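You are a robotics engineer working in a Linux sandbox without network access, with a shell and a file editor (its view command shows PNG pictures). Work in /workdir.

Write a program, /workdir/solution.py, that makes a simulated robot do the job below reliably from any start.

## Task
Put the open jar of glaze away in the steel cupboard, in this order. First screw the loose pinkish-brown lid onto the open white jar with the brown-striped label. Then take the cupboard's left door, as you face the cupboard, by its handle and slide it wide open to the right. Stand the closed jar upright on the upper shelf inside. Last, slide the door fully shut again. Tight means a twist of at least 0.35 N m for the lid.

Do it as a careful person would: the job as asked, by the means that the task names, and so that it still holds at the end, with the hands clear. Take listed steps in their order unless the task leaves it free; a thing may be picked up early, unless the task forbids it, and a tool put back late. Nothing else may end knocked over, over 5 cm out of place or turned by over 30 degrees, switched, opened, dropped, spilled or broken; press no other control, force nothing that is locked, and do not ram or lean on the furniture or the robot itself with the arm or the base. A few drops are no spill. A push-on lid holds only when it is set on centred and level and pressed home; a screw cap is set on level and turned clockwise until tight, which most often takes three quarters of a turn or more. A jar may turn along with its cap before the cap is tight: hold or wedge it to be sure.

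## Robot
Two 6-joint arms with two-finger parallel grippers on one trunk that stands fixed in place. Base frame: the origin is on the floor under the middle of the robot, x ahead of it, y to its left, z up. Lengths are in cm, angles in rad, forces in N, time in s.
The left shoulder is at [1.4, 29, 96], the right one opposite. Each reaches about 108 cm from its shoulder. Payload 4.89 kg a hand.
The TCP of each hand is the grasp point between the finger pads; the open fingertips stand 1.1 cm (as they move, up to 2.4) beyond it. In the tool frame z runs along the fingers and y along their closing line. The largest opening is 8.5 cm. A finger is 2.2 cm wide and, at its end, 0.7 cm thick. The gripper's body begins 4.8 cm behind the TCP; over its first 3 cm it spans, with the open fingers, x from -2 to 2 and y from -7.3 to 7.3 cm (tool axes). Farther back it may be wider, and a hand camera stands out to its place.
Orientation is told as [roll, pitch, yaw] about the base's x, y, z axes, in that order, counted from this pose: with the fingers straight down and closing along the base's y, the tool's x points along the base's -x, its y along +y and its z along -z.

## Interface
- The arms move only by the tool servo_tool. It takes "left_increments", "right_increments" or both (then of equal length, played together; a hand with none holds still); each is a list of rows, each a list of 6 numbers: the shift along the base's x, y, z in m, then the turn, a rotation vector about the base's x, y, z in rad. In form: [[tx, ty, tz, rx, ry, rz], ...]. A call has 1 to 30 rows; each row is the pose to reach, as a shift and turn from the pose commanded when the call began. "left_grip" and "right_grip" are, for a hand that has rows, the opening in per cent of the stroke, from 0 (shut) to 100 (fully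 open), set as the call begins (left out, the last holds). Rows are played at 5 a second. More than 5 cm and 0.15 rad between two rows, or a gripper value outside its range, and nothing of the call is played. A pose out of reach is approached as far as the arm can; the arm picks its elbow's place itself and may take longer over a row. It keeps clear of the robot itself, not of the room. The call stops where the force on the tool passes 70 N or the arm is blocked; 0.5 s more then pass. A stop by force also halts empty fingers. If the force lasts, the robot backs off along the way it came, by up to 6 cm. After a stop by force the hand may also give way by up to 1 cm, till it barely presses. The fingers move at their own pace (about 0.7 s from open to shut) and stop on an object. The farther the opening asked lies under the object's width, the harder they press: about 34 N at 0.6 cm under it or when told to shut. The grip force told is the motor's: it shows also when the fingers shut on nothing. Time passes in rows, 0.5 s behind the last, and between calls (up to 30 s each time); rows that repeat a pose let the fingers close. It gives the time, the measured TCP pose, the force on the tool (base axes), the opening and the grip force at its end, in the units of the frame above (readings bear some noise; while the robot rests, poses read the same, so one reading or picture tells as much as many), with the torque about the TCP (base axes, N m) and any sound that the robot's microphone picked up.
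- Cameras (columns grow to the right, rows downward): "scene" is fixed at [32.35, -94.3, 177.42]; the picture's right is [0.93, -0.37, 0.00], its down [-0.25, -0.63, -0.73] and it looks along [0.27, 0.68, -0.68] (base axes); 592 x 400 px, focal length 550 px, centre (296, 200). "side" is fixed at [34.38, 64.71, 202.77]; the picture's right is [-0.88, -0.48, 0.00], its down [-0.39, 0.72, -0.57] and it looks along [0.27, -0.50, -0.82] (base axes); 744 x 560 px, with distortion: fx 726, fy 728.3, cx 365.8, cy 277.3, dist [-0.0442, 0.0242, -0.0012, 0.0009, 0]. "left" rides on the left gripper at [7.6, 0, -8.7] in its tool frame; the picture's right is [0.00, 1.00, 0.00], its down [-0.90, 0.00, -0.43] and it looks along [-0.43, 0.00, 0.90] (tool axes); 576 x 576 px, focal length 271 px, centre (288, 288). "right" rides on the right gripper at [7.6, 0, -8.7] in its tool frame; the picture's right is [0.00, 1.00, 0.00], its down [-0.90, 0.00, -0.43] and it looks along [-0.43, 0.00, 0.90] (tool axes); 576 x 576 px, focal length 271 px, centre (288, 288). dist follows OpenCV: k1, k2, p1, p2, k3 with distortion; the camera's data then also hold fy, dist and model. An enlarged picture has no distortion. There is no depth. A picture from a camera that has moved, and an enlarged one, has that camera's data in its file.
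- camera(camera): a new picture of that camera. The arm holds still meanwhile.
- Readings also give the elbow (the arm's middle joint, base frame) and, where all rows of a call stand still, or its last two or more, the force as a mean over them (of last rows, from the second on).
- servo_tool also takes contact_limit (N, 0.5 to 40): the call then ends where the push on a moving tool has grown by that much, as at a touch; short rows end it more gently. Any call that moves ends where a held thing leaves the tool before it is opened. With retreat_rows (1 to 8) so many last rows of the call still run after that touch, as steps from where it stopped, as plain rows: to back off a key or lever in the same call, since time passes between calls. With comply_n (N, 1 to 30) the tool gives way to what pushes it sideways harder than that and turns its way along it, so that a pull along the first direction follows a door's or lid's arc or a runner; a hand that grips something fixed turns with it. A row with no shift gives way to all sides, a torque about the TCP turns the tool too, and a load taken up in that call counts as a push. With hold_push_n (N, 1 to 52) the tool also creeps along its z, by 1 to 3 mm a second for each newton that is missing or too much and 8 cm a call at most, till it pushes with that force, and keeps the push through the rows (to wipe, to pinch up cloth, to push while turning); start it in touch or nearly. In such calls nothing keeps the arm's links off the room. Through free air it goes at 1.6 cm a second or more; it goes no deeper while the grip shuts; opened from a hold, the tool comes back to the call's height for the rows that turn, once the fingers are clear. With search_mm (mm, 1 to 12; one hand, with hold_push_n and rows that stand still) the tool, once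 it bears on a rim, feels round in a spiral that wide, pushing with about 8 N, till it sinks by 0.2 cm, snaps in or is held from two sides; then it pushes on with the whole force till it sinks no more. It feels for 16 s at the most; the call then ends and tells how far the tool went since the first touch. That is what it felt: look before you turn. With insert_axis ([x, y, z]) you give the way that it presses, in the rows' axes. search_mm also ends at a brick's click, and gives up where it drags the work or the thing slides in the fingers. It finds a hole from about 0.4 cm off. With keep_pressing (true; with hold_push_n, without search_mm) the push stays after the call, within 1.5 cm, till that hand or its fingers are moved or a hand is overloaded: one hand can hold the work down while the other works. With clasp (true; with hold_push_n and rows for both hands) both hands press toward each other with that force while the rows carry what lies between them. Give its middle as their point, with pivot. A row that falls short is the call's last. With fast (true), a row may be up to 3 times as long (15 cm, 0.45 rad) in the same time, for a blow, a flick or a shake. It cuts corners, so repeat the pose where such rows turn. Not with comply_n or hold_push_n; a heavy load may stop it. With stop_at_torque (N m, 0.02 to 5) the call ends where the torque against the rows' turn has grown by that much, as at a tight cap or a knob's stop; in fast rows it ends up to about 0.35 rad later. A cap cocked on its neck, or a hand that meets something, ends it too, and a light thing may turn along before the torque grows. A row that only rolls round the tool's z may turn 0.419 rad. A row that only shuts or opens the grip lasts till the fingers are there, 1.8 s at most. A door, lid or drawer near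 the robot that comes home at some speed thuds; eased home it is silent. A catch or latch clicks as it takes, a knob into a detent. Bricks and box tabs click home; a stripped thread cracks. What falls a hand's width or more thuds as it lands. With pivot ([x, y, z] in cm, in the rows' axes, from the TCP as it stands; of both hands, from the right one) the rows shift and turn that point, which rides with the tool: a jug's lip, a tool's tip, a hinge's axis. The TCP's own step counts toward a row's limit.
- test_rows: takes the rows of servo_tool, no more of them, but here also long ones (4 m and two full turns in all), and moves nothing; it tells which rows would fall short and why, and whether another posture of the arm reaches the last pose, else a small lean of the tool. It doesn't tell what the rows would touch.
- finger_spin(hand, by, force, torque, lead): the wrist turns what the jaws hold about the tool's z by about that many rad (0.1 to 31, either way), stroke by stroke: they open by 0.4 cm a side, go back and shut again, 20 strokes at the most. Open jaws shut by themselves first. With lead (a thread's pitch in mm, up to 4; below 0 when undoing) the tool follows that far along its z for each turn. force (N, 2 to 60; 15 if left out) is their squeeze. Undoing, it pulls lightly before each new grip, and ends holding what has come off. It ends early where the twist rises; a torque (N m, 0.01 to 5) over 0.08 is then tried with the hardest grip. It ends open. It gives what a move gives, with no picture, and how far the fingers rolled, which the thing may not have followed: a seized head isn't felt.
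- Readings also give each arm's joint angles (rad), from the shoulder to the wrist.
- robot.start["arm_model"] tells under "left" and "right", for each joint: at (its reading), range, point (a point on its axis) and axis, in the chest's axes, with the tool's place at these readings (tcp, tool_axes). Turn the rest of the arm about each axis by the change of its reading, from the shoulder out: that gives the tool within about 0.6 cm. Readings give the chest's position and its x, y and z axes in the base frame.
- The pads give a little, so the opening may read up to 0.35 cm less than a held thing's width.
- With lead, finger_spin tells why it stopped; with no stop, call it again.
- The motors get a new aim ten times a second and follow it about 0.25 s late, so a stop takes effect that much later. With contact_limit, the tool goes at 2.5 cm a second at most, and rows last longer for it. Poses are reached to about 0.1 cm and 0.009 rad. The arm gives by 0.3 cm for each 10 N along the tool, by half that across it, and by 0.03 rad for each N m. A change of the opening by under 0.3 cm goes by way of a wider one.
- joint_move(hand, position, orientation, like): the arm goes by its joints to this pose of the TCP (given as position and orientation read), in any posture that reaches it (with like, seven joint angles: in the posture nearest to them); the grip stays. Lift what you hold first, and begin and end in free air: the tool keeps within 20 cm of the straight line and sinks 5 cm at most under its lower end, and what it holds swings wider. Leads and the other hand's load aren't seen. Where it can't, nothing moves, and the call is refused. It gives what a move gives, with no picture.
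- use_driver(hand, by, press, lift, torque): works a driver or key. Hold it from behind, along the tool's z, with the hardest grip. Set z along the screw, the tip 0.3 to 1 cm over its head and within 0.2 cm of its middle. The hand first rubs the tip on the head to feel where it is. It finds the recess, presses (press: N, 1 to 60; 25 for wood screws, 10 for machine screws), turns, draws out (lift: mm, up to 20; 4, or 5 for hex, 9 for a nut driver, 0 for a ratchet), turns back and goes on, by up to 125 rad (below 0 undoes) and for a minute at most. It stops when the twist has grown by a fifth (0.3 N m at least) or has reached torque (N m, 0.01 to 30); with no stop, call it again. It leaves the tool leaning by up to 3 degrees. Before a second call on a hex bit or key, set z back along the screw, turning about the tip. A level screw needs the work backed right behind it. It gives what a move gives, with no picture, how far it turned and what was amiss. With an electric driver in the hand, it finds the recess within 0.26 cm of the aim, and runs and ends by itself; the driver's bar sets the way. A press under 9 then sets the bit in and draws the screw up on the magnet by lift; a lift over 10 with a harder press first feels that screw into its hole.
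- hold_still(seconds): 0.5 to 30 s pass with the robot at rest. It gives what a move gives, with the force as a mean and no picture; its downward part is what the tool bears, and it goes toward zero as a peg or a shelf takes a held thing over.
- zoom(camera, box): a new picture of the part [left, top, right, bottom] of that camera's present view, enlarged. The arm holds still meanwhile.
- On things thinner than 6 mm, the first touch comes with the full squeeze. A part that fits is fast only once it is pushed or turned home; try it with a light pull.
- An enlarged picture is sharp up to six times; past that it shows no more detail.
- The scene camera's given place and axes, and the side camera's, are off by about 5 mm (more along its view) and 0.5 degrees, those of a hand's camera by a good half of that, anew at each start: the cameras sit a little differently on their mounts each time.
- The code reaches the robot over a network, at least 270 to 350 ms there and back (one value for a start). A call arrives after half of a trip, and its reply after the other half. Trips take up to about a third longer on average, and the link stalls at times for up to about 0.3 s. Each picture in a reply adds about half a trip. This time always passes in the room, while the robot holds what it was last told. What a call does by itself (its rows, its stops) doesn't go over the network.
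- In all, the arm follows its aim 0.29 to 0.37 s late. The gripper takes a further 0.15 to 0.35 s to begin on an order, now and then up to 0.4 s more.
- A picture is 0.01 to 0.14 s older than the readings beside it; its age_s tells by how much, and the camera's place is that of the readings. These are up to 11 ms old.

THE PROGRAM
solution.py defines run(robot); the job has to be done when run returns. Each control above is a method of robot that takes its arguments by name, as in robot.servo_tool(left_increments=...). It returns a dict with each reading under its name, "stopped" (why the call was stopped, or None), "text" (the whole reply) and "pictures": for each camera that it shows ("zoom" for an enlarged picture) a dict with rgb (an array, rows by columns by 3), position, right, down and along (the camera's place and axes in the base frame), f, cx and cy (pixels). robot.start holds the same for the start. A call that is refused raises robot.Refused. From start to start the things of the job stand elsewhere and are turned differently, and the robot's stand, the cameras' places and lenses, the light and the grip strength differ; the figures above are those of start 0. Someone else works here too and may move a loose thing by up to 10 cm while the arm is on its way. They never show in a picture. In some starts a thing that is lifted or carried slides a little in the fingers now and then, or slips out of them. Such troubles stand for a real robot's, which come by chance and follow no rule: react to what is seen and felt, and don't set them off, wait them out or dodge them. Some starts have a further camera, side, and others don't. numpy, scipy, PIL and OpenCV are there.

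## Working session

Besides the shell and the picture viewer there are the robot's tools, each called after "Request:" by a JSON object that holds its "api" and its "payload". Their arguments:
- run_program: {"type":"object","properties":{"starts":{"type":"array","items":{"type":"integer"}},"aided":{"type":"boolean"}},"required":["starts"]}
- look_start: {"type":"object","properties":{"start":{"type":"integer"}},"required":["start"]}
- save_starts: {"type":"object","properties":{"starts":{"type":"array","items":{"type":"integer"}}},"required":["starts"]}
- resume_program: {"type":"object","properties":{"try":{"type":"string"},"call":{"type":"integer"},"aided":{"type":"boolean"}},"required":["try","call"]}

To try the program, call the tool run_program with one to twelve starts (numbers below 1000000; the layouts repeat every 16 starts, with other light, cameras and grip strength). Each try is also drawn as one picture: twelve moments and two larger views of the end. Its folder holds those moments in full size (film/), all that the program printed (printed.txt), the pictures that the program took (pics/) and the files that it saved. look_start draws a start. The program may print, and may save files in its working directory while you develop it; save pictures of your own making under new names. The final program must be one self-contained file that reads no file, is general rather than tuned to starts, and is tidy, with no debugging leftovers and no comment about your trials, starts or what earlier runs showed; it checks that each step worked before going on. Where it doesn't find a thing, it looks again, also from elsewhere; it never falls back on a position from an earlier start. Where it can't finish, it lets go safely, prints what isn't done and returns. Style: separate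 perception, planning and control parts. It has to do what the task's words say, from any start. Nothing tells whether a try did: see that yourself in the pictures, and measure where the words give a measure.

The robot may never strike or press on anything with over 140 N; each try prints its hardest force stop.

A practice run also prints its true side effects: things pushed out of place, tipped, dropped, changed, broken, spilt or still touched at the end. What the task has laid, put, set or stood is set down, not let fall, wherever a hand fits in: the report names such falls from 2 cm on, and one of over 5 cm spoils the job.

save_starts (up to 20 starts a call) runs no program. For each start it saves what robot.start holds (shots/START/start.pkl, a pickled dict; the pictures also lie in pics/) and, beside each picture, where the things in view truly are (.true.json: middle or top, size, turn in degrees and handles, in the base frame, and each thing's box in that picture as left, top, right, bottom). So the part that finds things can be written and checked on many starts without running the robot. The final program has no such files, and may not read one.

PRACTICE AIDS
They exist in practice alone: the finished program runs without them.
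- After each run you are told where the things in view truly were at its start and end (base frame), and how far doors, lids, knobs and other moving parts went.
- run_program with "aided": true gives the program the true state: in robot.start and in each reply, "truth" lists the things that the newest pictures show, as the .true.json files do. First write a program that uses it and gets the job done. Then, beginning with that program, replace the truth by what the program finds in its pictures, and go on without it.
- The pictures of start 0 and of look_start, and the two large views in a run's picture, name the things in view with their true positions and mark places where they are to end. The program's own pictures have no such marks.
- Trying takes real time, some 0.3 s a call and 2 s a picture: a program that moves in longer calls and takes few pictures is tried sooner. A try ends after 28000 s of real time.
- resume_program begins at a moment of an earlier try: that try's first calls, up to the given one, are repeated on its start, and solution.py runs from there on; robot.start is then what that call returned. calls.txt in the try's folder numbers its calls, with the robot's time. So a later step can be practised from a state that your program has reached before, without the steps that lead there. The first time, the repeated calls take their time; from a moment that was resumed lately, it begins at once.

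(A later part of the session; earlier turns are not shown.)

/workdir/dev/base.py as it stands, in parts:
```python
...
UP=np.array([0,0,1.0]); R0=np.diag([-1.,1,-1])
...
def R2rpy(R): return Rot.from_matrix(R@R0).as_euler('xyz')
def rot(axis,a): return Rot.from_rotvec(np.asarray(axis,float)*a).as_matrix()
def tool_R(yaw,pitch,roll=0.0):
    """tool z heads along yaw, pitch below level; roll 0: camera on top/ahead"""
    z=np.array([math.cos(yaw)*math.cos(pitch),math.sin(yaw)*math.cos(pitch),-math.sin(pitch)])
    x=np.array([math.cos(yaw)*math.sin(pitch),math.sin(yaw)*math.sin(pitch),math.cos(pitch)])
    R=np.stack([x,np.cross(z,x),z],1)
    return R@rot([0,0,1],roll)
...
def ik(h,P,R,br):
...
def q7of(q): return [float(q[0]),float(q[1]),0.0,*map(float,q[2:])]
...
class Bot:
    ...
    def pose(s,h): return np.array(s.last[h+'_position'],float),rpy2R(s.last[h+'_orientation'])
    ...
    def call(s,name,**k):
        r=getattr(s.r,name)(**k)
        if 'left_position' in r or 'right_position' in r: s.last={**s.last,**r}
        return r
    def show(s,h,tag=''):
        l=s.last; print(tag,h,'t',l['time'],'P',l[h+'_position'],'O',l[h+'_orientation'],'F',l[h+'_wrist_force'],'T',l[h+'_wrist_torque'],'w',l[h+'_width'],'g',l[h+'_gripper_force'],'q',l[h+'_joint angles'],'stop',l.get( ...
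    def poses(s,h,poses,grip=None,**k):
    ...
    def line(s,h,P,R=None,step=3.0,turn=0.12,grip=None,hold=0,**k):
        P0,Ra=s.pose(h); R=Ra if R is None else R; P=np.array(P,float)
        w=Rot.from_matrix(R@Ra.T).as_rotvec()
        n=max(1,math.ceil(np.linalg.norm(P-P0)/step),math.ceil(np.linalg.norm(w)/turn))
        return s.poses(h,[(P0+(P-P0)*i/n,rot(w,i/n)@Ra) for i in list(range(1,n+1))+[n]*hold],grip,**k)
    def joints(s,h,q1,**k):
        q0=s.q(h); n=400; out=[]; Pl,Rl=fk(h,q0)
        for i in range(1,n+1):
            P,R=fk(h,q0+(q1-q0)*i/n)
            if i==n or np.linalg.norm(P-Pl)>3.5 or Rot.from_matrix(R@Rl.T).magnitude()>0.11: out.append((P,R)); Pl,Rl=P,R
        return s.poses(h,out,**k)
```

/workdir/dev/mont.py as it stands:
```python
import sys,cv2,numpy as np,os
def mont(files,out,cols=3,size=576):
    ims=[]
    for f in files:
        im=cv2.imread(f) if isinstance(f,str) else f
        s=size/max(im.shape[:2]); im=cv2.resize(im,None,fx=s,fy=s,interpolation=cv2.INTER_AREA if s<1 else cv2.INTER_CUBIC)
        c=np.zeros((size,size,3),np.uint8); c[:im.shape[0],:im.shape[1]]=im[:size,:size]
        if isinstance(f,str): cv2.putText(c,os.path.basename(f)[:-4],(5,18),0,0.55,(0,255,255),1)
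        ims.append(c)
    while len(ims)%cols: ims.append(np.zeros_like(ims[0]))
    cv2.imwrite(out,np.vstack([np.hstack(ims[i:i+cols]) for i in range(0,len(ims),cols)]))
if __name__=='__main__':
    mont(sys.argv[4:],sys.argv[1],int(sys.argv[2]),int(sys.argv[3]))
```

View /workdir/view/m.png

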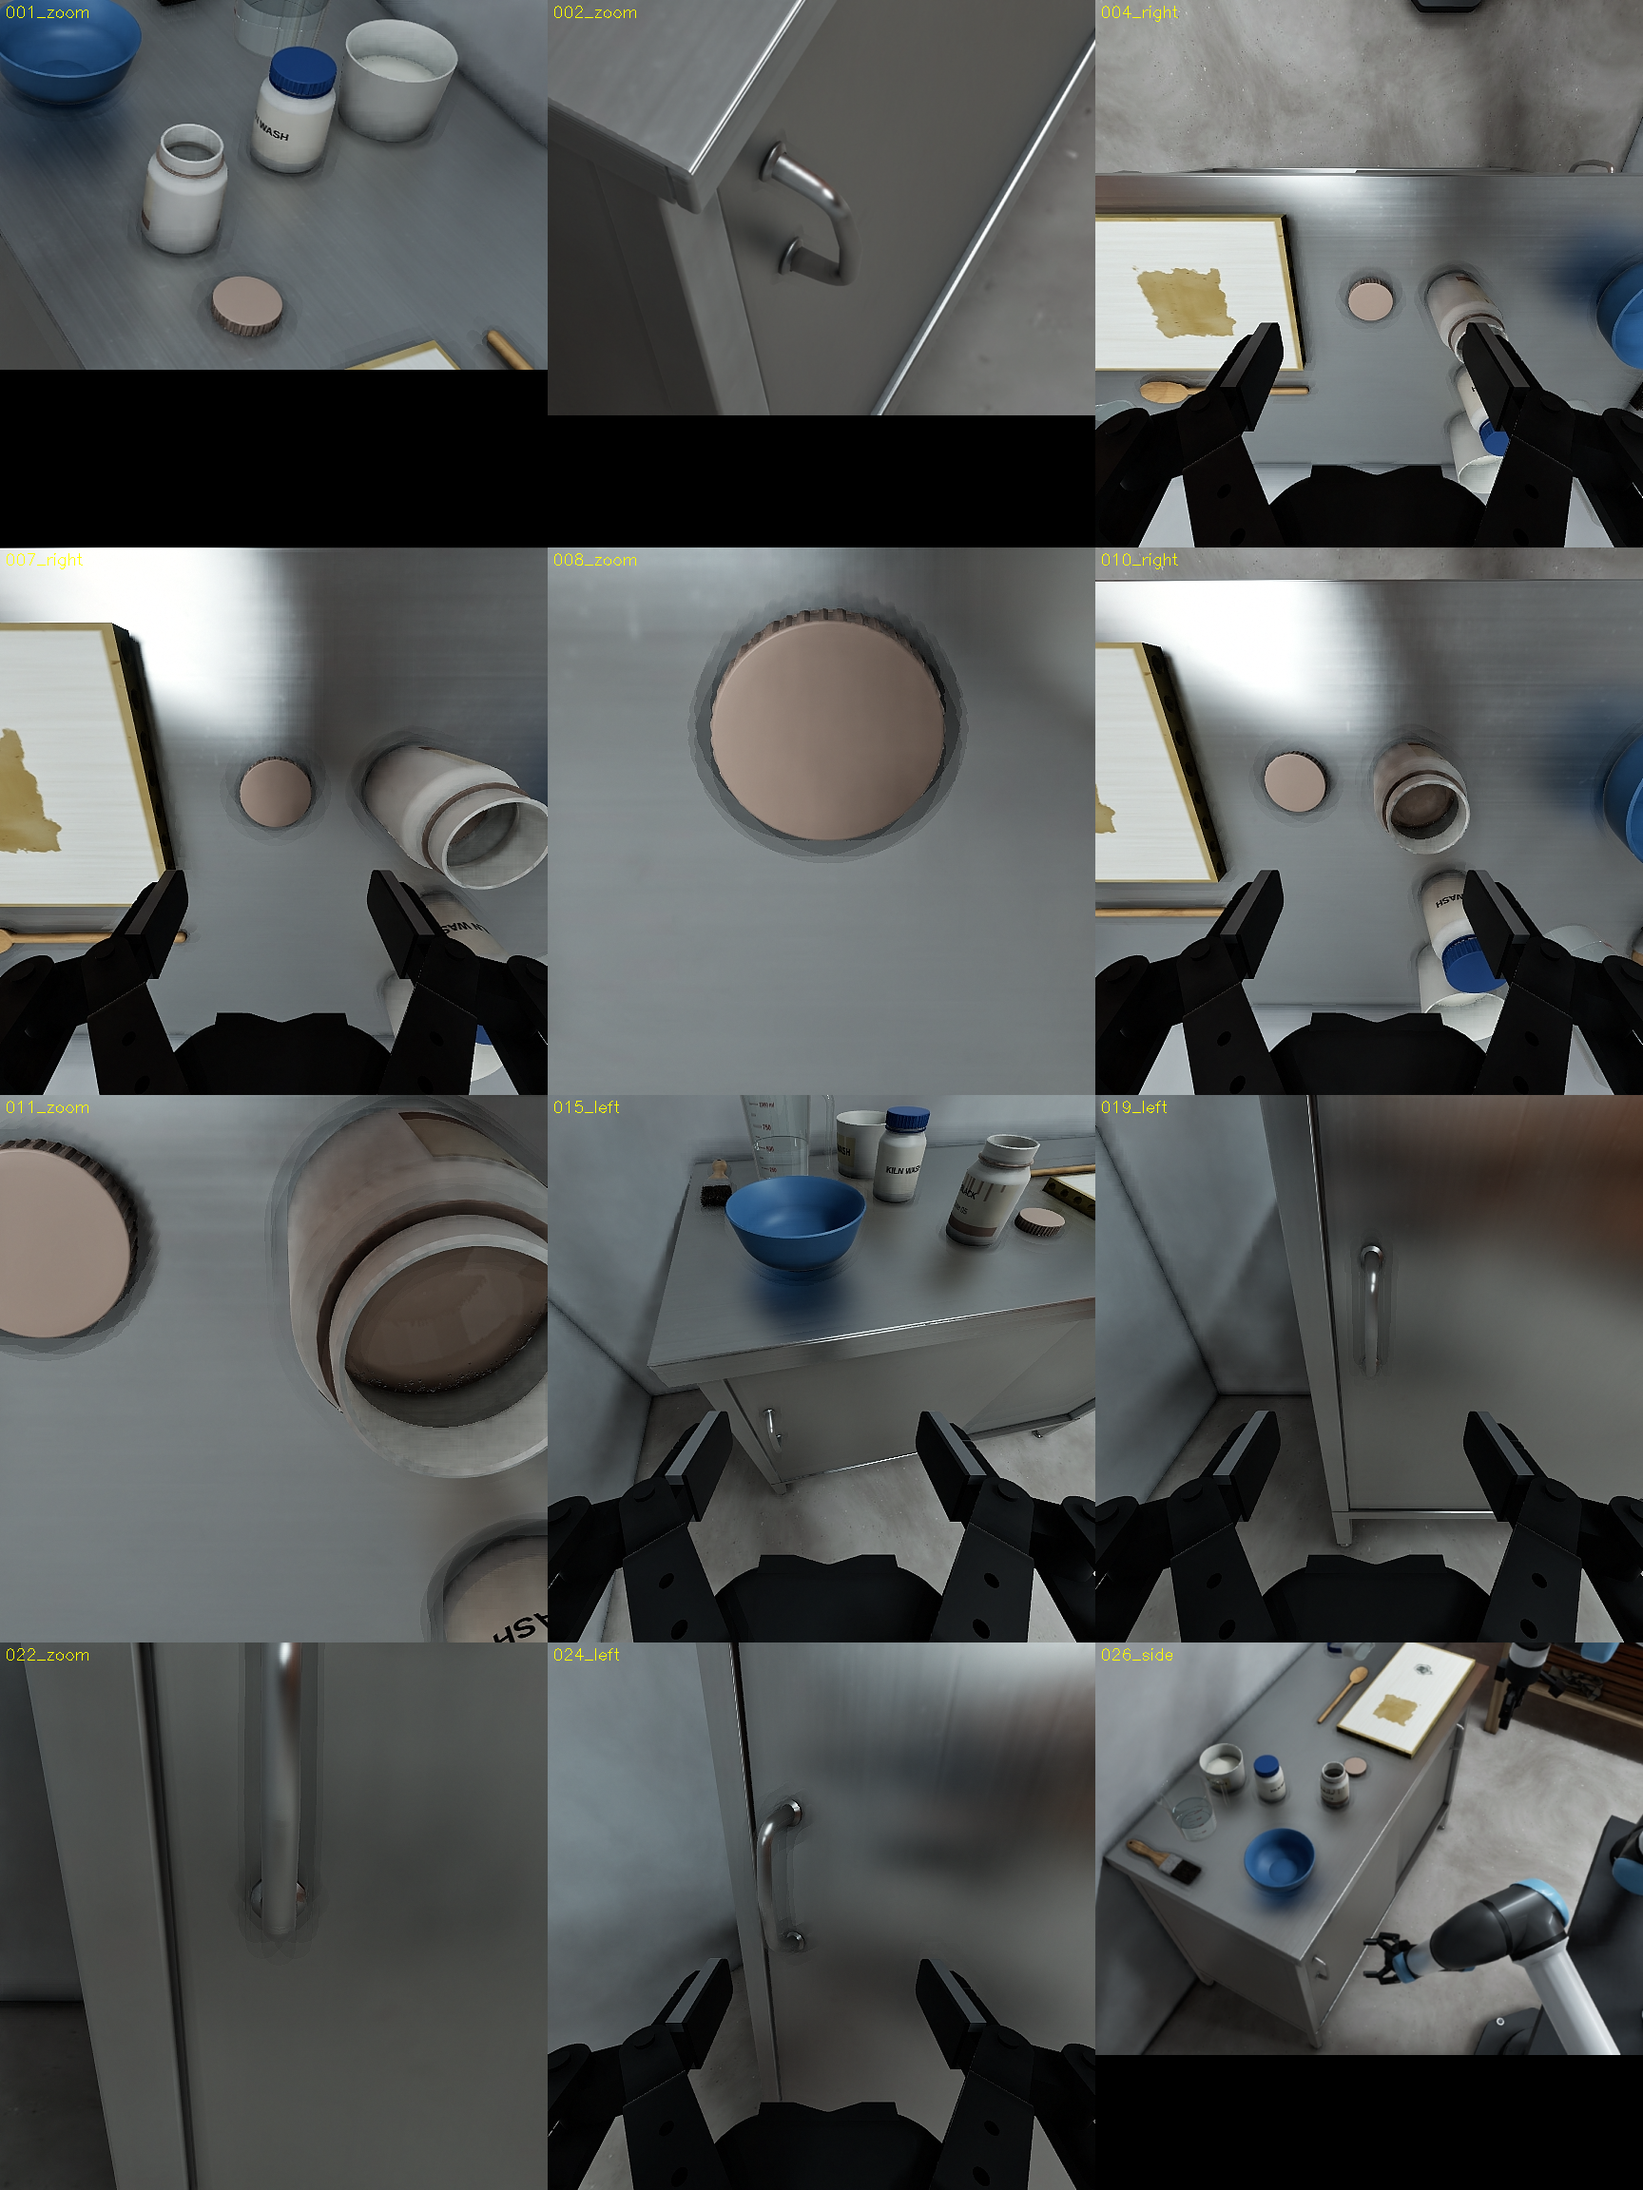

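```bash
cd /workdir/dev && cat > ex2.py <<'EOF'
def T(b,name):
    for t in b.last.get('truth',[]):
        if name in t['name']: return t
def run(robot):
    b=Bot(robot); h='right'
    jar=np.array(T(b,'jar')['centre']); door=np.array(T(b,'door')['centre']); lid=door+[12.8,-23.6,0]
    Rd=R0@rot([0,0,1],0.0)
    Rd=rot(UP,-1.2)@R0
    b.line(h,[70,-32,112],Rd)
    b.line(h,[lid[0],lid[1],100],Rd,grip=92); b.show(h)
    r=b.call('camera',camera=h); print(r['truth'])
    b.line(h,[lid[0],lid[1],93],Rd,hold=2); b.show(h)
    r=b.line(h,[lid[0],lid[1],90.5],Rd,step=0.25,contact_limit=4); b.show(h,'touch'); print(r['text'][:200])
    b.line(h,[lid[0],lid[1],92.05],Rd,hold=2); b.show(h)
    b.line(h,[lid[0],lid[1],92.05],Rd,grip=0,hold=3); b.show(h,'closed')
    r=b.call('camera',camera=h); print(r['truth'])
    b.line(h,[lid[0],lid[1],106],Rd,hold=2); b.show(h,'lifted')
    R1=rot(UP,2.0)@R0
    b.line(h,[jar[0],jar[1],106],R1,hold=2); b.show(h,'over')
    r=b.call('camera',camera=h); print(r['truth'])
    b.line(h,[jar[0],jar[1],104],R1,hold=2); b.show(h,'over')
    r=b.line(h,[jar[0],jar[1],101],R1,step=0.15,contact_limit=4); b.show(h,'touch'); print(r['text'][:200])
    r=b.call('camera',camera=h); print(r['truth'])
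    for i in range(11):
        P,R=b.pose(h)
        r=b.poses(h,[(P,rot(UP,-0.1*k)@R) for k in (1,2,3,4)],hold_push_n=30,stop_at_torque=0.6,keep_pressing=True); b.show(h,f'turn{i}')
        print([l for l in r['text'].split('\n') if not l.startswith(('left','right','chest','time'))])
        r2=b.call('camera',camera=h); print([(t['name'],t['centre'],t.get('yaw'),t.get('tilt')) for t in r2['truth']])
        if r['stopped']: break
    P,R=b.pose(h)
    b.line(h,P,R,grip=100,hold=4); b.line(h,P+[0,0,8],R)
    b.line(h,[45,-40,120],R0)
    h='left'
    P=np.array([50,15,100.]); R=tool_R(-0.2,0.5); q=ik(h,P,R,-1)
    b.call('joint_move',hand=h,position=list(P),orientation=list(R2rpy(R)),like=q7of(q))
    H=np.array(T(b,'door')['handles'][0]); R=tool_R(-0.3,0.1)
    b.line(h,H-8*R[:,2],R,grip=60); b.show(h)
    b.line(h,H,R,step=1,contact_limit=8,hold=2); b.show(h)
    b.line(h,H,R,grip=0,hold=4); b.show(h)
    b.call('camera',camera=h)
    for k in range(5):
        P,R=b.pose(h)
        r=b.line(h,P+[0,-10 if k<4 else -6,0],R,step=1,contact_limit=30); b.show(h,'slide'); print([l for l in r['text'].split('\n') if not l.startswith(('left','right','chest','time'))])
    b.call('camera',camera=h)
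    P,R=b.pose(h); b.line(h,P,R,grip=60,hold=3); b.line(h,P-12*R[:,2],R)
    b.line(h,[50,0,72],tool_R(0,0.0)); b.call('camera',camera=h); b.call('camera',camera='scene'); b.call('camera',camera='side')
    b.line(h,[58,-3,55],tool_R(0,-0.2)); b.call('camera',camera=h)
    b.line(h,[58,8,65],tool_R(-0.2,-0.3)); b.call('camera',camera=h)
    b.line(h,[55,-8,65],tool_R(0.2,-0.3)); b.call('camera',camera=h)
EOF
cat base.py ex2.py > ../solution.py
```

```text
(no output)
```

Request:
{"api": "run_program", "payload": {"starts": [5], "aided": true}}

```text
start 5: the program crashed; ended at 25 s after 14 calls; force stops 0; side effects: glaze jar/cap is still touched; picture: runs/004_start5/film.png
truly, at the start (base frame, cm): glaze jar middle [74.0, -16.0, 95.6], turned -13.0 degrees; left glaze cupboard sliding door middle [74.2, -3.4, 52.8], slid to 0.0 (shut 0.0, open 44.0)
truly, at the end (base frame, cm): glaze jar middle [74.0, -16.0, 95.6], turned -13.0 degrees; left glaze cupboard sliding door middle [74.2, -3.4, 52.8], slid to 0.0 (shut 0.0, open 44.0); lid middle [79.5, -21.1, 104.6], turned 79.0 degrees; lid middle [103.0, -18.6, 100.9], turned -90.0 degrees; kiln wash jar middle [103.0, -18.6, 95.6], turned -90.0 degrees; rinsing bowl middle [86.0, 12.0, 93.6], turned 180.0 degrees; kiln wash pot middle [117.0, -16.6, 94.3], turned 180.0 degrees; measuring jug middle [113.0, -0.6, 97.2], turned -120.0 degrees
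truly, parts that move: left glaze cupboard sliding door slides from 0 (shut) to 440 (open) mm: 0 at the start, 0 to 0 on the way, 0 at the end
2.96] F [0.6, 0.5, 0.1] T [0.04, 0.0, -0.03] w 6.44 g 31.8 q [0.099, 0.658, 0.0, 0.901, 1.56, 1.562, 3.06] stop None
[{'name': 'glaze jar', 'centre': [74.0, -16.0, 95.6], 'size': [7.6, 7.6, 11.3], 'yaw': -13.0, 'tilt': 0, 'foot_top_z': [90.0, 101.3]}, {'name': 'left glaze cupboard sliding door', 'centre': [74.2, -3.4, 52.8], 'handles': [[69.4, 21.0, 63.0]], 'moves': 'slides', 'axis': [0.0, -1.0, 0.0], 'now': 0.0, 'shut_open': [0.0, 44.0]}, {'name': 'lid', 'centre': [79.5, -20.9, 104.7], 'size': [6.5, 6.4, 1.5], 'yaw': 79.0, 'tilt': 0, 'foot_top_z': [103.9, 105.5]}, {'name': 'lid', 'centre': [103.0, -18.6, 100.9], 'size': [6.5, 6.4, 1.5], 'yaw': -90.0, 'tilt': 0, 'foot_top_z': [100.1, 101.6]}, {'name': 'kiln wash jar', 'centre': [103.0, -18.6, 95.6], 'size': [7.6, 7.6, 11.3], 'yaw': -90.0, 'tilt': 0, 'foot_top_z': [90.0, 101.3]}, {'name': 'rinsing bowl', 'centre': [86.0, 12.0, 93.6], 'size': [17.0, 16.6, 7.1], 'yaw': 180.0, 'tilt': 0, 'foot_top_z': [90.0, 97.1]}, {'name': 'kiln wash pot', 'centre': [117.0, -16.6, 94.3], 'size': [11.6, 11.3, 8.5], 'yaw': 180.0, 'tilt': 0, 'foot_top_z': [90.0, 98.5]}, {'name': 'measuring jug', 'centre': [113.0, -0.6, 97.2], 'size': [17.3, 12.0, 14.5], 'yaw': -120.0, 'tilt': 0, 'foot_top_z': [90.0, 104.5], 'handles': [[108.9, -7.6, 98.0]]}]
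over right t 23.0 P [79.54, -20.92, 106.0] O [-0.009, 0.005, -2.958] F [0.0, 0.3, -0.5] T [0.01, 0.02, 0.0] w 6.44 g 31.6 q [0.099, 0.658, 0.0, 0.899, 1.56, 1.562, 3.06] stop None
Traceback (most recent call last):
  File "solution.py", line 114, in run
    r=b.line(h,[jar[0],jar[1],101],R1,step=0.15,contact_limit=4); b.show(h,'touch'); print(r['text'][:200])
  File "solution.py", line 86, in line
    return s.poses(h,[(P0+(P-P0)*i/n,rot(w,i/n)@Ra) for i in list(range(1,n+1))+[n]*hold],grip,**k)
           ~~~~~~~^^^^^^^^^^^^^^^^^^^^^^^^^^^^^^^^^^^^^^^^^^^^^^^^^^^^^^^^^^^^^^^^^^^^^^^^^^^^^^^^^
  File "solution.py", line 79, in poses
    r=s.call('servo_tool',**a)
  File "solution.py", line 67, in call
    r=getattr(s.r,name)(**k)
Refused: row 1 steps farther than a row can; nothing moved
```

```bash
cd /workdir/runs/004_start5; grep -v "^\[{" printed.txt | cut -c1-220 | head -30; cd /workdir/dev; python3 - <<'EOF'
s=open('ex2.py').read()
s=s.replace("b.line(h,[jar[0],jar[1],106],R1,hold=2); b.show(h,'over')","b.joints(h,ik(h,np.array([jar[0],jar[1],106]),R1,1)); b.line(h,[jar[0],jar[1],106],R1,hold=2); b.show(h,'over')")
s=s.replace("print(r['truth'])","print([(t['name'],t['centre'],t.get('yaw'),t.get('tilt')) for t in r['truth'] if t['name'] in('lid','glaze jar')])").replace("for t in r2['truth']]","for t in r2['truth'] if t['name'] in('lid','glaze jar')]")
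s=s.replace("b.line(h,[45,-40,120],R0)","b.joints(h,ik(h,np.array([45,-40,120.]),R0,1))")
open('ex2.py','w').write(s)
EOF
cat base.py ex2.py > ../solution.py
```

```text
 right t 5.4 P [87.03, -26.93, 100.11] O [0.003, 0.0, -1.199] F [-0.4, 0.9, 0.5] T [-0.03, -0.03, 0.0] w 7.84 g 0.1 q [0.019, 0.853, 0.0, 0.709, 1.564, 1.569, 1.22] stop None
 right t 7.8 P [86.96, -27.04, 92.91] O [0.002, 0.002, -1.199] F [0.6, 0.4, 0.2] T [0.04, 0.03, -0.01] w 7.84 g 0.0 q [0.019, 0.871, 0.0, 0.86, 1.733, 1.569, 1.218] stop None
STOP stopped in row 9 (right hand): the force on the tool changed by as much as was asked; the commanded pose now lies on the row's line, as far along as the tool got
touch right t 10.5 P [87.02, -27.04, 91.35] O [0.0, 0.002, -1.199] F [0.2, -0.3, 1.3] T [-0.06, 0.01, 0.0] w 7.84 g 0.2 q [0.019, 0.881, 0.0, 0.881, 1.763, 1.569, 1.218] stop stopped in row 9 (right hand): the force on t
time: 10.5
left_position: [45.95, 11.85, 116.93]
left_orientation: [0.0, 0.0, -0.001]
left_wrist_force: [-0.4, -0.1, -0.1]
left_wrist_torque: [-0.02, 0.0, 0.0]
left_width: 8.51
left_gripper_force: 0.1
 right t 12.0 P [86.99, -27.05, 92.05] O [0.002, 0.002, -1.199] F [0.5, 0.0, 0.1] T [0.04, 0.01, 0.0] w 7.84 g 0.1 q [0.019, 0.876, 0.0, 0.874, 1.752, 1.569, 1.218] stop None
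closed right t 14.4 P [86.99, -26.97, 92.06] O [-0.005, -0.003, -1.199] F [-0.2, 0.5, -0.2] T [-0.06, -0.03, -0.02] w 6.44 g 32.0 q [0.023, 0.881, 0.0, 0.862, 1.74, 1.576, 1.222] stop None
lifted right t 17.2 P [86.97, -26.9, 105.89] O [0.007, -0.002, -1.208] F [0.0, -0.2, 0.1] T [0.0, -0.01, -0.02] w 6.44 g 31.6 q [0.021, 0.869, 0.0, 0.532, 1.407, 1.569, 1.229] stop None
over right t 21.4 P [79.54, -20.91, 106.0] O [-0.009, 0.005, -2.96] F [0.6, 0.5, 0.1] T [0.04, 0.0, -0.03] w 6.44 g 31.8 q [0.099, 0.658, 0.0, 0.901, 1.56, 1.562, 3.06] stop None
over right t 23.0 P [79.54, -20.92, 106.0] O [-0.009, 0.005, -2.958] F [0.0, 0.3, -0.5] T [0.01, 0.02, 0.0] w 6.44 g 31.6 q [0.099, 0.658, 0.0, 0.899, 1.56, 1.562, 3.06] stop None
Traceback (most recent call last):
  File "solution.py", line 114, in run
    r=b.line(h,[jar[0],jar[1],101],R1,step=0.15,contact_limit=4); b.show(h,'touch'); print(r['text'][:200])
  File "solution.py", line 86, in line
    return s.poses(h,[(P0+(P-P0)*i/n,rot(w,i/n)@Ra) for i in list(range(1,n+1))+[n]*hold],grip,**k)
           ~~~~~~~^^^^^^^^^^^^^^^^^^^^^^^^^^^^^^^^^^^^^^^^^^^^^^^^^^^^^^^^^^^^^^^^^^^^^^^^^^^^^^^^^
  File "solution.py", line 79, in poses
    r=s.call('servo_tool',**a)
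  File "solution.py", line 67, in call
    r=getattr(s.r,name)(**k)
```

Request:
{"api": "run_program", "payload": {"starts": [5], "aided": true}}

```text
start 5: the program ran to its end; ended at 121 s after 63 calls; force stops 0; side effects: none; picture: runs/005_start5/film.png
truly, at the start (base frame, cm): glaze jar middle [74.0, -16.0, 95.6], turned -13.0 degrees; left glaze cupboard sliding door middle [74.2, -3.4, 52.8], slid to 0.0 (shut 0.0, open 44.0)
truly, at the end (base frame, cm): glaze jar middle [74.1, -15.9, 95.6], turned -19.0 degrees; left glaze cupboard sliding door middle [74.2, -47.4, 52.8], slid to 44.0 (shut 0.0, open 44.0); lid middle [74.1, -15.9, 100.9], turned 112.0 degrees
truly, parts that move: left glaze cupboard sliding door slides from 0 (shut) to 440 (open) mm: 0 at the start, 0 to 440 on the way, 440 at the end; right glaze cupboard sliding door slides from 0 (shut) to 440 (open) mm: 0 at the start, 0 to 0 on the way, 0 at the end
.993] F [-0.1, 2.6, 30.1] T [-0.01, 0.14, 0.04] w 6.44 g 32.2 q [0.182, 0.565, 0.0, 1.148, 1.723, 1.573, 2.175] stop None
[]
[('glaze jar', [74.1, -15.9, 95.6], -19.0, 0), ('lid', [74.1, -15.9, 100.9], 135.0, 0), ('lid', [103.0, -18.6, 100.9], -90.0, 0)]
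turn10 right t 55.6 P [74.08, -15.9, 102.2] O [0.01, 0.005, -2.393] F [0.5, 3.3, 28.1] T [-0.08, -0.01, 0.15] w 6.44 g 32.2 q [0.183, 0.564, 0.0, 1.152, 1.724, 1.576, 2.574] stop None
[]
[('glaze jar', [74.1, -15.9, 95.6], -19.0, 0), ('lid', [74.1, -15.9, 100.9], 112.0, 0), ('lid', [103.0, -18.6, 100.9], -90.0, 0)]
 left t 73.9 P [61.74, 23.37, 63.79] O [-0.007, 1.471, 2.84] F [0.1, 0.0, 1.1] T [0.0, 0.0, -0.01] w 5.14 g 0.0 q [-0.054, 1.107, 0.0, 2.161, 1.592, -1.223, -0.037] stop None
 left t 78.4 P [69.37, 20.94, 62.93] O [-0.003, 1.471, 2.835] F [0.2, 0.7, 0.1] T [-0.01, 0.01, 0.02] w 5.14 g 0.1 q [0.01, 1.124, 0.0, 1.934, 1.384, -1.279, -0.03] stop None
 left t 80.4 P [69.42, 20.95, 63.06] O [0.067, 1.47, 2.911] F [-1.4, -3.1, -0.5] T [-0.15, 0.03, 0.09] w 1.12 g 31.8 q [0.014, 1.121, 0.0, 1.936, 1.381, -1.288, -0.023] stop None
slide left t 85.8 P [69.4, 11.06, 63.05] O [0.075, 1.471, 2.92] F [-2.2, 0.6, -0.9] T [-0.23, 0.21, -0.01] w 1.12 g 32.3 q [0.244, 1.136, 0.0, 1.815, 1.281, -1.518, 0.002] stop None
[]
slide left t 90.8 P [69.4, 1.1, 63.07] O [0.073, 1.472, 2.918] F [-1.2, 1.0, 0.9] T [-0.18, 0.3, -0.07] w 1.12 g 32.0 q [0.442, 1.173, 0.0, 1.635, 1.138, -1.714, 0.021] stop None
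[]
slide left t 95.8 P [69.41, -8.92, 63.07] O [0.073, 1.47, 2.918] F [-2.5, 2.5, -0.2] T [-0.2, 0.19, 0.03] w 1.12 g 31.1 q [0.6, 1.241, 0.0, 1.395, 0.96, -1.874, 0.038] stop None
[]
slide left t 100.7 P [69.4, -18.94, 63.05] O [0.07, 1.47, 2.916] F [-0.3, 1.5, 0.5] T [-0.29, 0.24, 0.01] w 1.12 g 32.1 q [0.728, 1.354, 0.0, 1.075, 0.749, -2.0, 0.054] stop None
[]
STOP stopped in row 6 (left hand): the force on the tool changed by as much as was asked; the commanded pose now lies on the row's line, as far along as the tool got
slide left t 104.0 P [69.41, -23.04, 63.06] O [0.08, 1.47, 2.937] F [0.1, 2.2, 0.3] T [-0.16, -0.08, 0.22] w 1.12 g 32.0 q [0.775, 1.424, 0.0, 0.897, 0.637, -2.059, 0.063] stop stopped in row 6 (left hand): the force on the tool changed by as much as was asked; the commanded pose now lies on the row's line, as far along as the tool got
["stopped in row 6 (left hand): the force on the tool changed by as much as was asked; the commanded pose now lies on the row's line, as far along as the tool got"]
```

```bash
cd /workdir/runs/005_start5; grep -E "over|touch|turn|\[\(" printed.txt | cut -c1-150 | sed 's/, (.lid., \[103.*//' | head -44; ls pics/*.png | tr '\n' ' '; cd pics;  python3 /workdir/dev/mont.py /workdir/view/m.png 3 576 $(ls *_right.png | sed -n '3p;5p;6p') $(ls *_left.png | tail -6) 
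```

```text
[('glaze jar', [74.0, -16.0, 95.6], -13.0, 0), ('lid', [87.0, -27.0, 90.7], 180.0, 0)
touch right t 10.5 P [86.99, -27.06, 91.36] O [0.0, 0.0, -1.199] F [-1.0, -0.6, 1.4] T [-0.01, 0.01, 0.01] w 7.84 g 0.1 q [0.019, 0.881, 0.0, 0.881, 1
[('glaze jar', [74.0, -16.0, 95.6], -13.0, 0), ('lid', [87.0, -27.1, 90.8], -180.0, 0)
over right t 25.6 P [73.99, -15.9, 106.07] O [-0.002, 0.0, 1.996] F [0.4, 0.6, -0.3] T [0.01, 0.02, 0.0] w 6.44 g 31.5 q [0.182, 0.555, 0.0, 1.063, 1.
[('glaze jar', [74.0, -16.0, 95.6], -13.0, 0), ('lid', [74.0, -15.8, 104.7], 3.0, 0)
over right t 27.7 P [74.07, -16.06, 103.97] O [0.007, 0.005, 2.005] F [0.2, -0.3, -0.7] T [-0.01, 0.01, -0.03] w 6.44 g 31.2 q [0.182, 0.564, 0.0, 1.1
touch right t 30.9 P [73.94, -16.06, 102.55] O [-0.002, 0.0, 2.005] F [-0.7, -0.4, 0.5] T [0.0, -0.03, -0.01] w 6.44 g 31.9 q [0.18, 0.56, 0.0, 1.143,
[('glaze jar', [73.9, -16.0, 95.7], -13.0, 0), ('lid', [73.9, -16.0, 101.2], 4.0, 0)
turn0 right t 33.1 P [73.97, -15.99, 102.55] O [-0.005, -0.002, 1.606] F [-4.8, 1.9, 28.5] T [0.02, 0.01, 0.04] w 6.44 g 31.8 q [0.18, 0.562, 0.0, 1.1
[('glaze jar', [74.0, -15.9, 95.6], -17.0, 0), ('lid', [74.0, -15.9, 101.2], -19.0, 0)
turn1 right t 35.4 P [73.93, -15.99, 102.51] O [-0.012, -0.01, 1.206] F [-3.3, 1.2, 29.2] T [-0.12, 0.06, 0.06] w 6.44 g 31.9 q [0.18, 0.555, 0.0, 1.1
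[('glaze jar', [74.0, -15.9, 95.6], -17.0, 0), ('lid', [74.0, -15.9, 101.1], -42.0, 0)
turn2 right t 37.6 P [73.93, -15.95, 102.45] O [-0.01, -0.008, 0.803] F [-4.7, 0.6, 29.6] T [-0.14, -0.07, 0.08] w 6.44 g 31.4 q [0.182, 0.559, 0.0, 1
[('glaze jar', [74.0, -15.9, 95.7], -18.0, 0), ('lid', [74.0, -15.9, 101.1], -65.0, 0)
turn3 right t 40.0 P [73.92, -15.92, 102.42] O [-0.004, -0.012, 0.405] F [-4.6, 1.7, 27.5] T [-0.02, -0.09, 0.1] w 6.44 g 31.0 q [0.182, 0.557, 0.0, 1
[('glaze jar', [74.0, -15.9, 95.6], -18.0, 0), ('lid', [74.0, -15.9, 101.1], -88.0, 0)
turn4 right t 42.2 P [73.91, -15.92, 102.39] O [-0.002, -0.017, 0.004] F [-3.7, 3.0, 28.8] T [-0.22, 0.11, 0.1] w 6.44 g 31.7 q [0.183, 0.555, 0.0, 1.
[('glaze jar', [74.0, -15.9, 95.6], -18.0, 0), ('lid', [74.0, -15.9, 101.1], -111.0, 0)
turn5 right t 44.4 P [73.93, -15.88, 102.36] O [0.002, -0.016, -0.396] F [-3.6, 2.4, 29.5] T [-0.08, 0.08, 0.08] w 6.44 g 32.1 q [0.183, 0.559, 0.0, 1
[('glaze jar', [74.0, -15.9, 95.6], -18.0, 0), ('lid', [74.0, -15.9, 101.0], -134.0, 0)
turn6 right t 46.6 P [73.94, -15.83, 102.34] O [0.002, -0.014, -0.796] F [-1.2, 4.3, 31.5] T [-0.21, 0.19, 0.11] w 6.44 g 31.8 q [0.185, 0.562, 0.0, 1
[('glaze jar', [74.0, -15.9, 95.6], -18.0, 0), ('lid', [74.0, -15.9, 101.0], -157.0, 0)
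turn7 right t 48.9 P [73.99, -15.84, 102.31] O [0.007, -0.005, -1.197] F [0.9, 3.8, 28.0] T [-0.22, 0.18, 0.04] w 6.44 g 31.6 q [0.183, 0.564, 0.0, 1.
[('glaze jar', [74.1, -15.9, 95.7], -19.0, 0), ('lid', [74.0, -15.9, 101.0], -180.0, 0)
turn8 right t 51.1 P [74.03, -15.86, 102.25] O [0.009, 0.002, -1.597] F [-0.8, 5.0, 31.2] T [0.03, 0.27, 0.05] w 6.44 g 31.7 q [0.182, 0.564, 0.0, 1.1
[('glaze jar', [74.1, -15.9, 95.6], -19.0, 0), ('lid', [74.1, -15.9, 101.0], 157.0, 0)
turn9 right t 53.4 P [74.07, -15.88, 102.22] O [0.009, 0.004, -1.993] F [-0.1, 2.6, 30.1] T [-0.01, 0.14, 0.04] w 6.44 g 32.2 q [0.182, 0.565, 0.0, 1.
[('glaze jar', [74.1, -15.9, 95.6], -19.0, 0), ('lid', [74.1, -15.9, 100.9], 135.0, 0)
turn10 right t 55.6 P [74.08, -15.9, 102.2] O [0.01, 0.005, -2.393] F [0.5, 3.3, 28.1] T [-0.08, -0.01, 0.15] w 6.44 g 32.2 q [0.183, 0.564, 0.0, 1.15
[('glaze jar', [74.1, -15.9, 95.6], -19.0, 0), ('lid', [74.1, -15.9, 100.9], 112.0, 0)
pics/000_left.png pics/000_right.png pics/000_scene.png pics/000_side.png pics/004_right.png pics/010_right.png pics/016_right.png pics/020_right.png pics/022_right.png pics/024_right.png pics/027_right.png pics/029_right.png pics/031_right.png pics/034_right.png pics/036_right.png pics/038_right.png pics/041_right.png pics/043_right.png pics/045_right.png pics/057_left.png pics/066_left.png pics/071_left.png pics/072_scene.png pics/073_side.png pics/075_left.png pics/077_left.png pics/080_left.png 
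```

View /workdir/view/m.png

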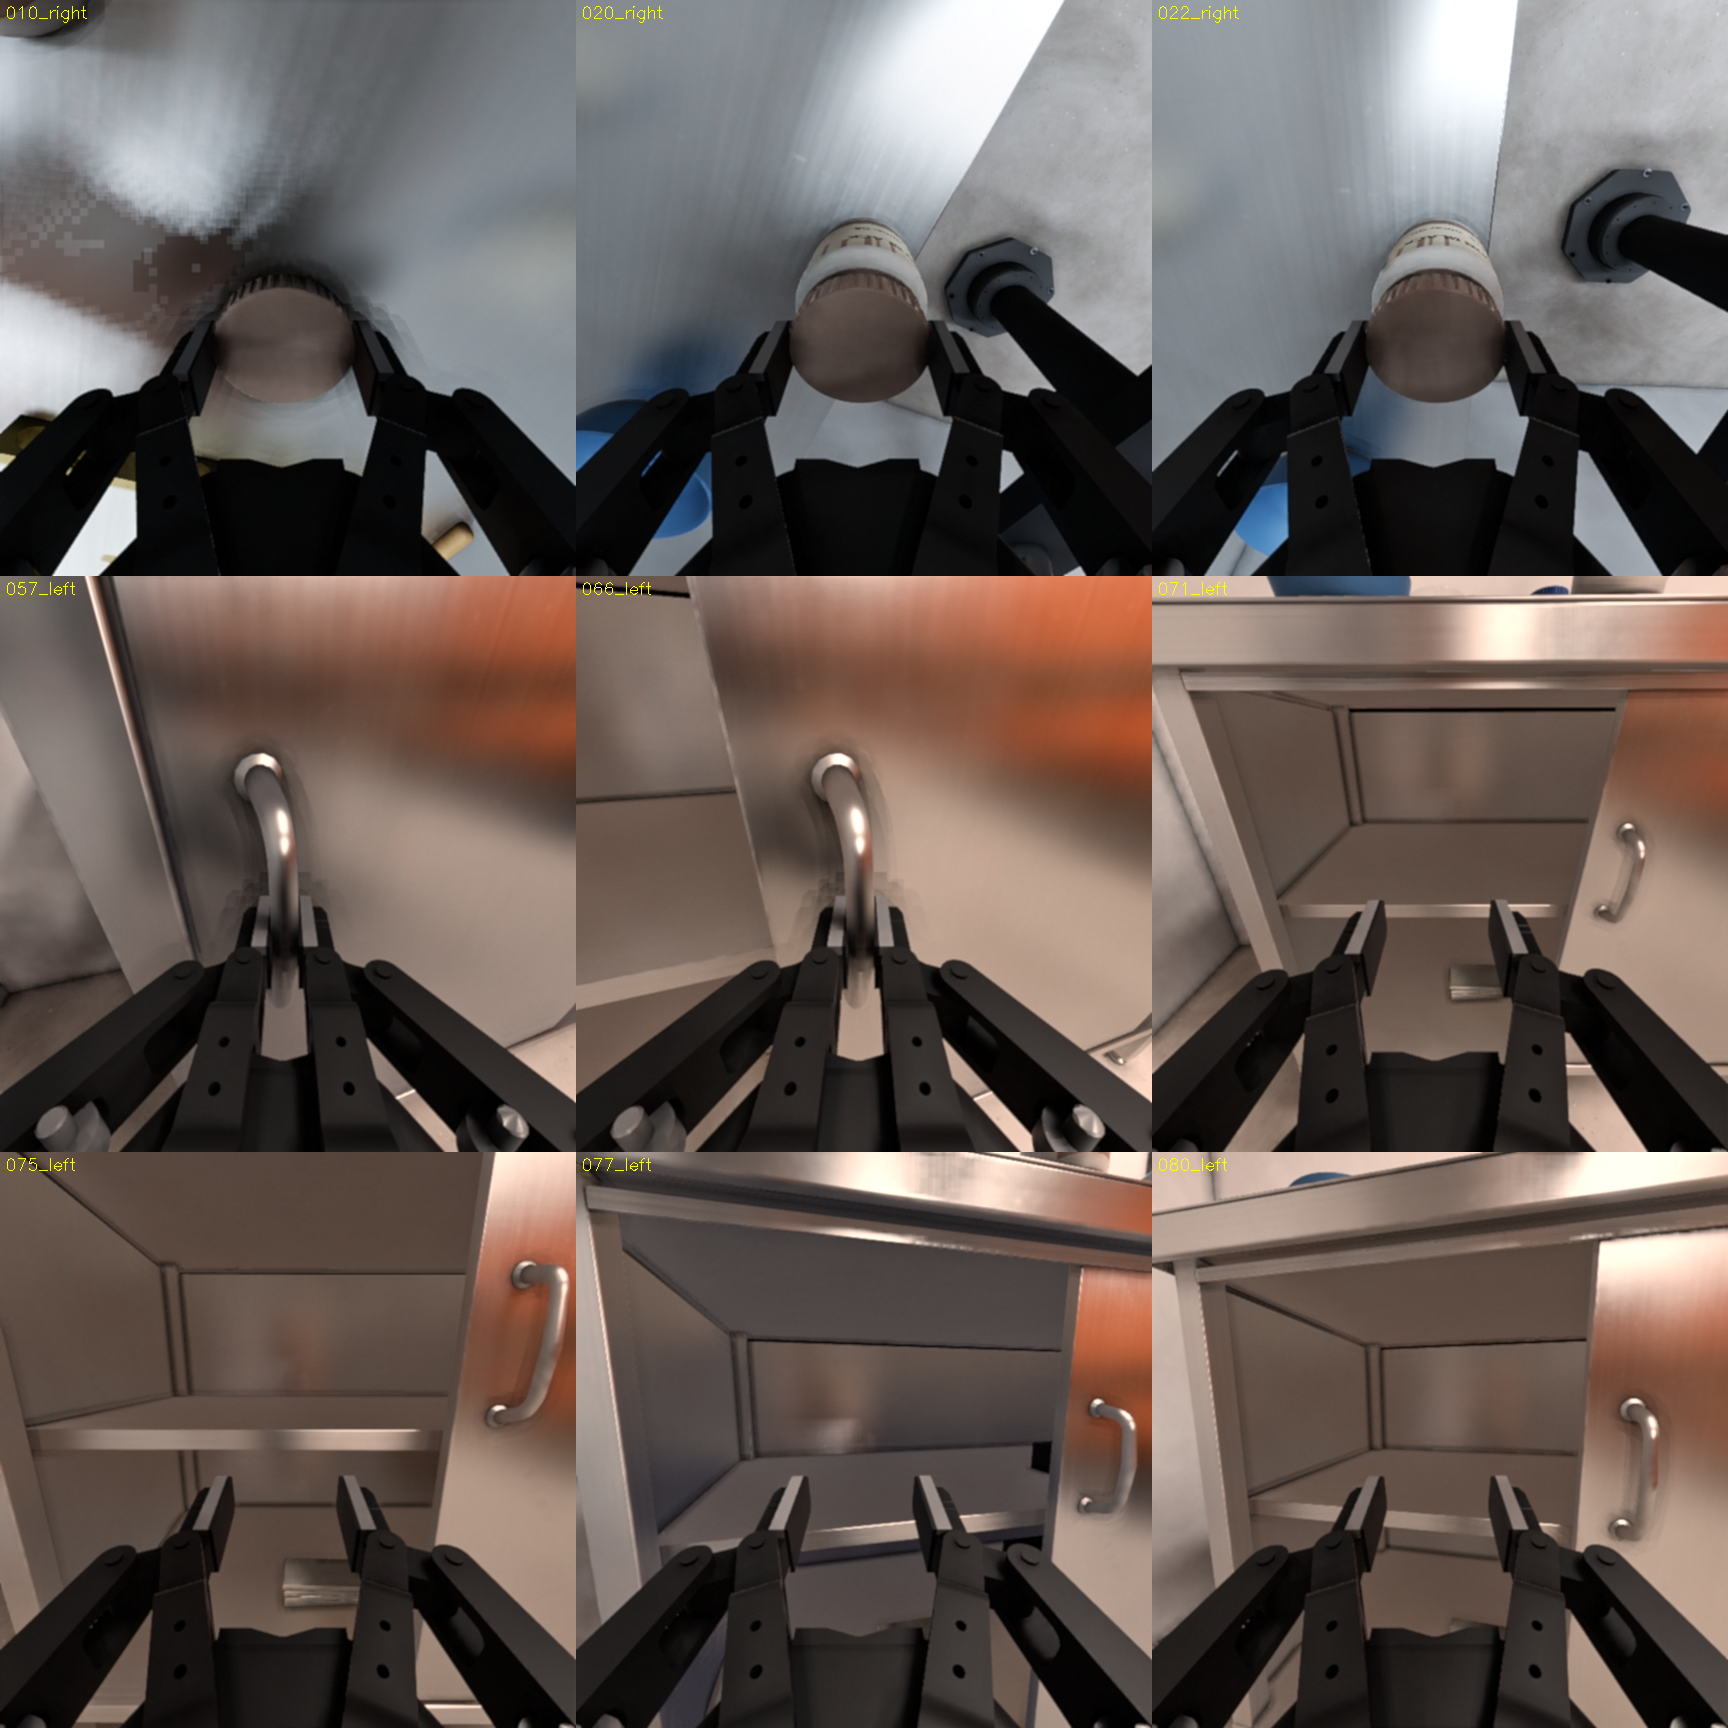

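```bash
cd /workdir/dev; sed -n 30,42p ../runs/005_start5/calls.txt; cat > ex3.py <<'EOF'
def run(robot):
    b=Bot(robot); h='right'
    def tr():
        r2=b.call('camera',camera=h); print([(t['name'],t['centre'],t.get('yaw'),t.get('tilt')) for t in r2['truth'] if t['name'] in('lid','glaze jar') and t['centre'][0]<100])
    def txt(r): print([l for l in r['text'].split('\n') if not l.startswith(('left','right','chest','time'))])
    b.show(h)
    P,R=b.pose(h)
    b.line(h,P,R,grip=92,hold=4); b.show(h); tr()
    b.poses(h,[(P,rot(UP,0.25*k)@R) for k in range(1,17)]+[(P,rot(UP,4)@R)]*2); b.show(h)
    P,R=b.pose(h)
    b.line(h,P,R,grip=0,hold=4); b.show(h); tr()
    for i in range(10):
        P,R=b.pose(h)
        r=b.poses(h,[(P,rot(UP,-0.05*k)@R) for k in (1,2,3,3,3,3)],hold_push_n=30 if i<7 else 45,stop_at_torque=0.8,keep_pressing=True); b.show(h,f'turn{i}'); txt(r)
        tr()
        if r['stopped']: break
    P,R=b.pose(h)
    b.line(h,P,R,grip=100,hold=4); b.line(h,P+[0,0,8],R); tr()
EOF
cat base.py ex3.py > ../solution.py
```

```text
30 48.9 s servo_tool
31 49.2 s camera
32 51.1 s servo_tool
33 51.4 s camera
34 53.4 s servo_tool
35 53.7 s camera
36 55.6 s servo_tool
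37 55.9 s camera
38 58.4 s servo_tool
39 60.1 s servo_tool
40 65.5 s servo_tool
41 70.3 s joint_move
42 73.9 s servo_tool
```

Request:
{"api": "resume_program", "payload": {"try": "005_start5", "call": 37, "aided": true}}

```text
start 5: the program crashed; ended at 58 s after 3 calls; force stops 0; side effects: none; picture: runs/006_start5/film.png
truly, at the start (base frame, cm): glaze jar middle [74.0, -16.0, 95.6], turned -13.0 degrees; left glaze cupboard sliding door middle [74.2, -3.4, 52.8], slid to 0.0 (shut 0.0, open 44.0)
truly, at the end (base frame, cm): glaze jar middle [74.1, -16.0, 95.6], turned -19.0 degrees; left glaze cupboard sliding door middle [74.2, -3.4, 52.8], slid to 0.0 (shut 0.0, open 44.0); lid middle [74.1, -16.0, 100.9], turned 112.0 degrees; lid middle [103.0, -18.6, 100.9], turned -90.0 degrees; kiln wash jar middle [103.0, -18.6, 95.6], turned -90.0 degrees; rinsing bowl middle [86.0, 12.0, 93.6], turned 180.0 degrees; measuring jug middle [113.0, -0.6, 97.2], turned -120.0 degrees; kiln wash pot middle [117.0, -16.6, 94.3], turned 180.0 degrees
truly, parts that move: left glaze cupboard sliding door slides from 0 (shut) to 440 (open) mm: 0 at the start, 0 to 0 on the way, 0 at the end
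 right t 54.8 P [74.1, -15.93, 102.16] O [0.014, 0.009, -2.396] F [1.2, 2.7, 29.0] T [-0.01, 0.08, 0.14] w 6.44 g 32.0 q [0.183, 0.562, 0.0, 1.157, 1.733, 1.578, 2.578] stop None
 right t 57.3 P [74.02, -16.09, 100.56] O [0.0, -0.003, -2.396] F [-0.5, 0.1, 0.8] T [-0.03, -0.01, -0.02] w 7.84 g 0.1 q [0.18, 0.572, 0.0, 1.175, 1.745, 1.573, 2.576] stop None
[('glaze jar', [74.1, -16.0, 95.6], -19.0, 0), ('lid', [74.1, -16.0, 100.9], 112.0, 0)]
Traceback (most recent call last):
  File "solution.py", line 101, in run
    b.poses(h,[(P,rot(UP,0.25*k)@R) for k in range(1,17)]+[(P,rot(UP,4)@R)]*2); b.show(h)
    ~~~~~~~^^^^^^^^^^^^^^^^^^^^^^^^^^^^^^^^^^^^^^^^^^^^^^^^^^^^^^^^^^^^^^^^^^^
  File "solution.py", line 79, in poses
    r=s.call('servo_tool',**a)
  File "solution.py", line 67, in call
    r=getattr(s.r,name)(**k)
Refused: row 1 steps farther than a row can; nothing moved
```

```bash
cd /workdir/dev; python3 - <<'EOF'
s=open('ex3.py').read()
s=s.replace("""    b.line(h,P,R,grip=92,hold=4); b.show(h); tr()
    b.poses(h,[(P,rot(UP,0.25*k)@R) for k in range(1,17)]+[(P,rot(UP,4)@R)]*2); b.show(h)
""","""    r=b.poses(h,[(P,R)]*4,hold_push_n=2); b.show(h,'unload'); txt(r)
    P,R=b.pose(h)
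    b.line(h,P,R,grip=92,hold=4); b.show(h); tr()
    P,R=b.pose(h)
    r=b.poses(h,[(P,R@rot(UP,-0.25*k)) for k in range(1,17)]+[(P,R@rot(UP,-4))]*2); b.show(h); txt(r)
    P,R=b.pose(h); P[2]=102.15; b.line(h,P,R)
""")
open('ex3.py','w').write(s)
EOF
cat base.py ex3.py > ../solution.py
```

```text
(no output)
```

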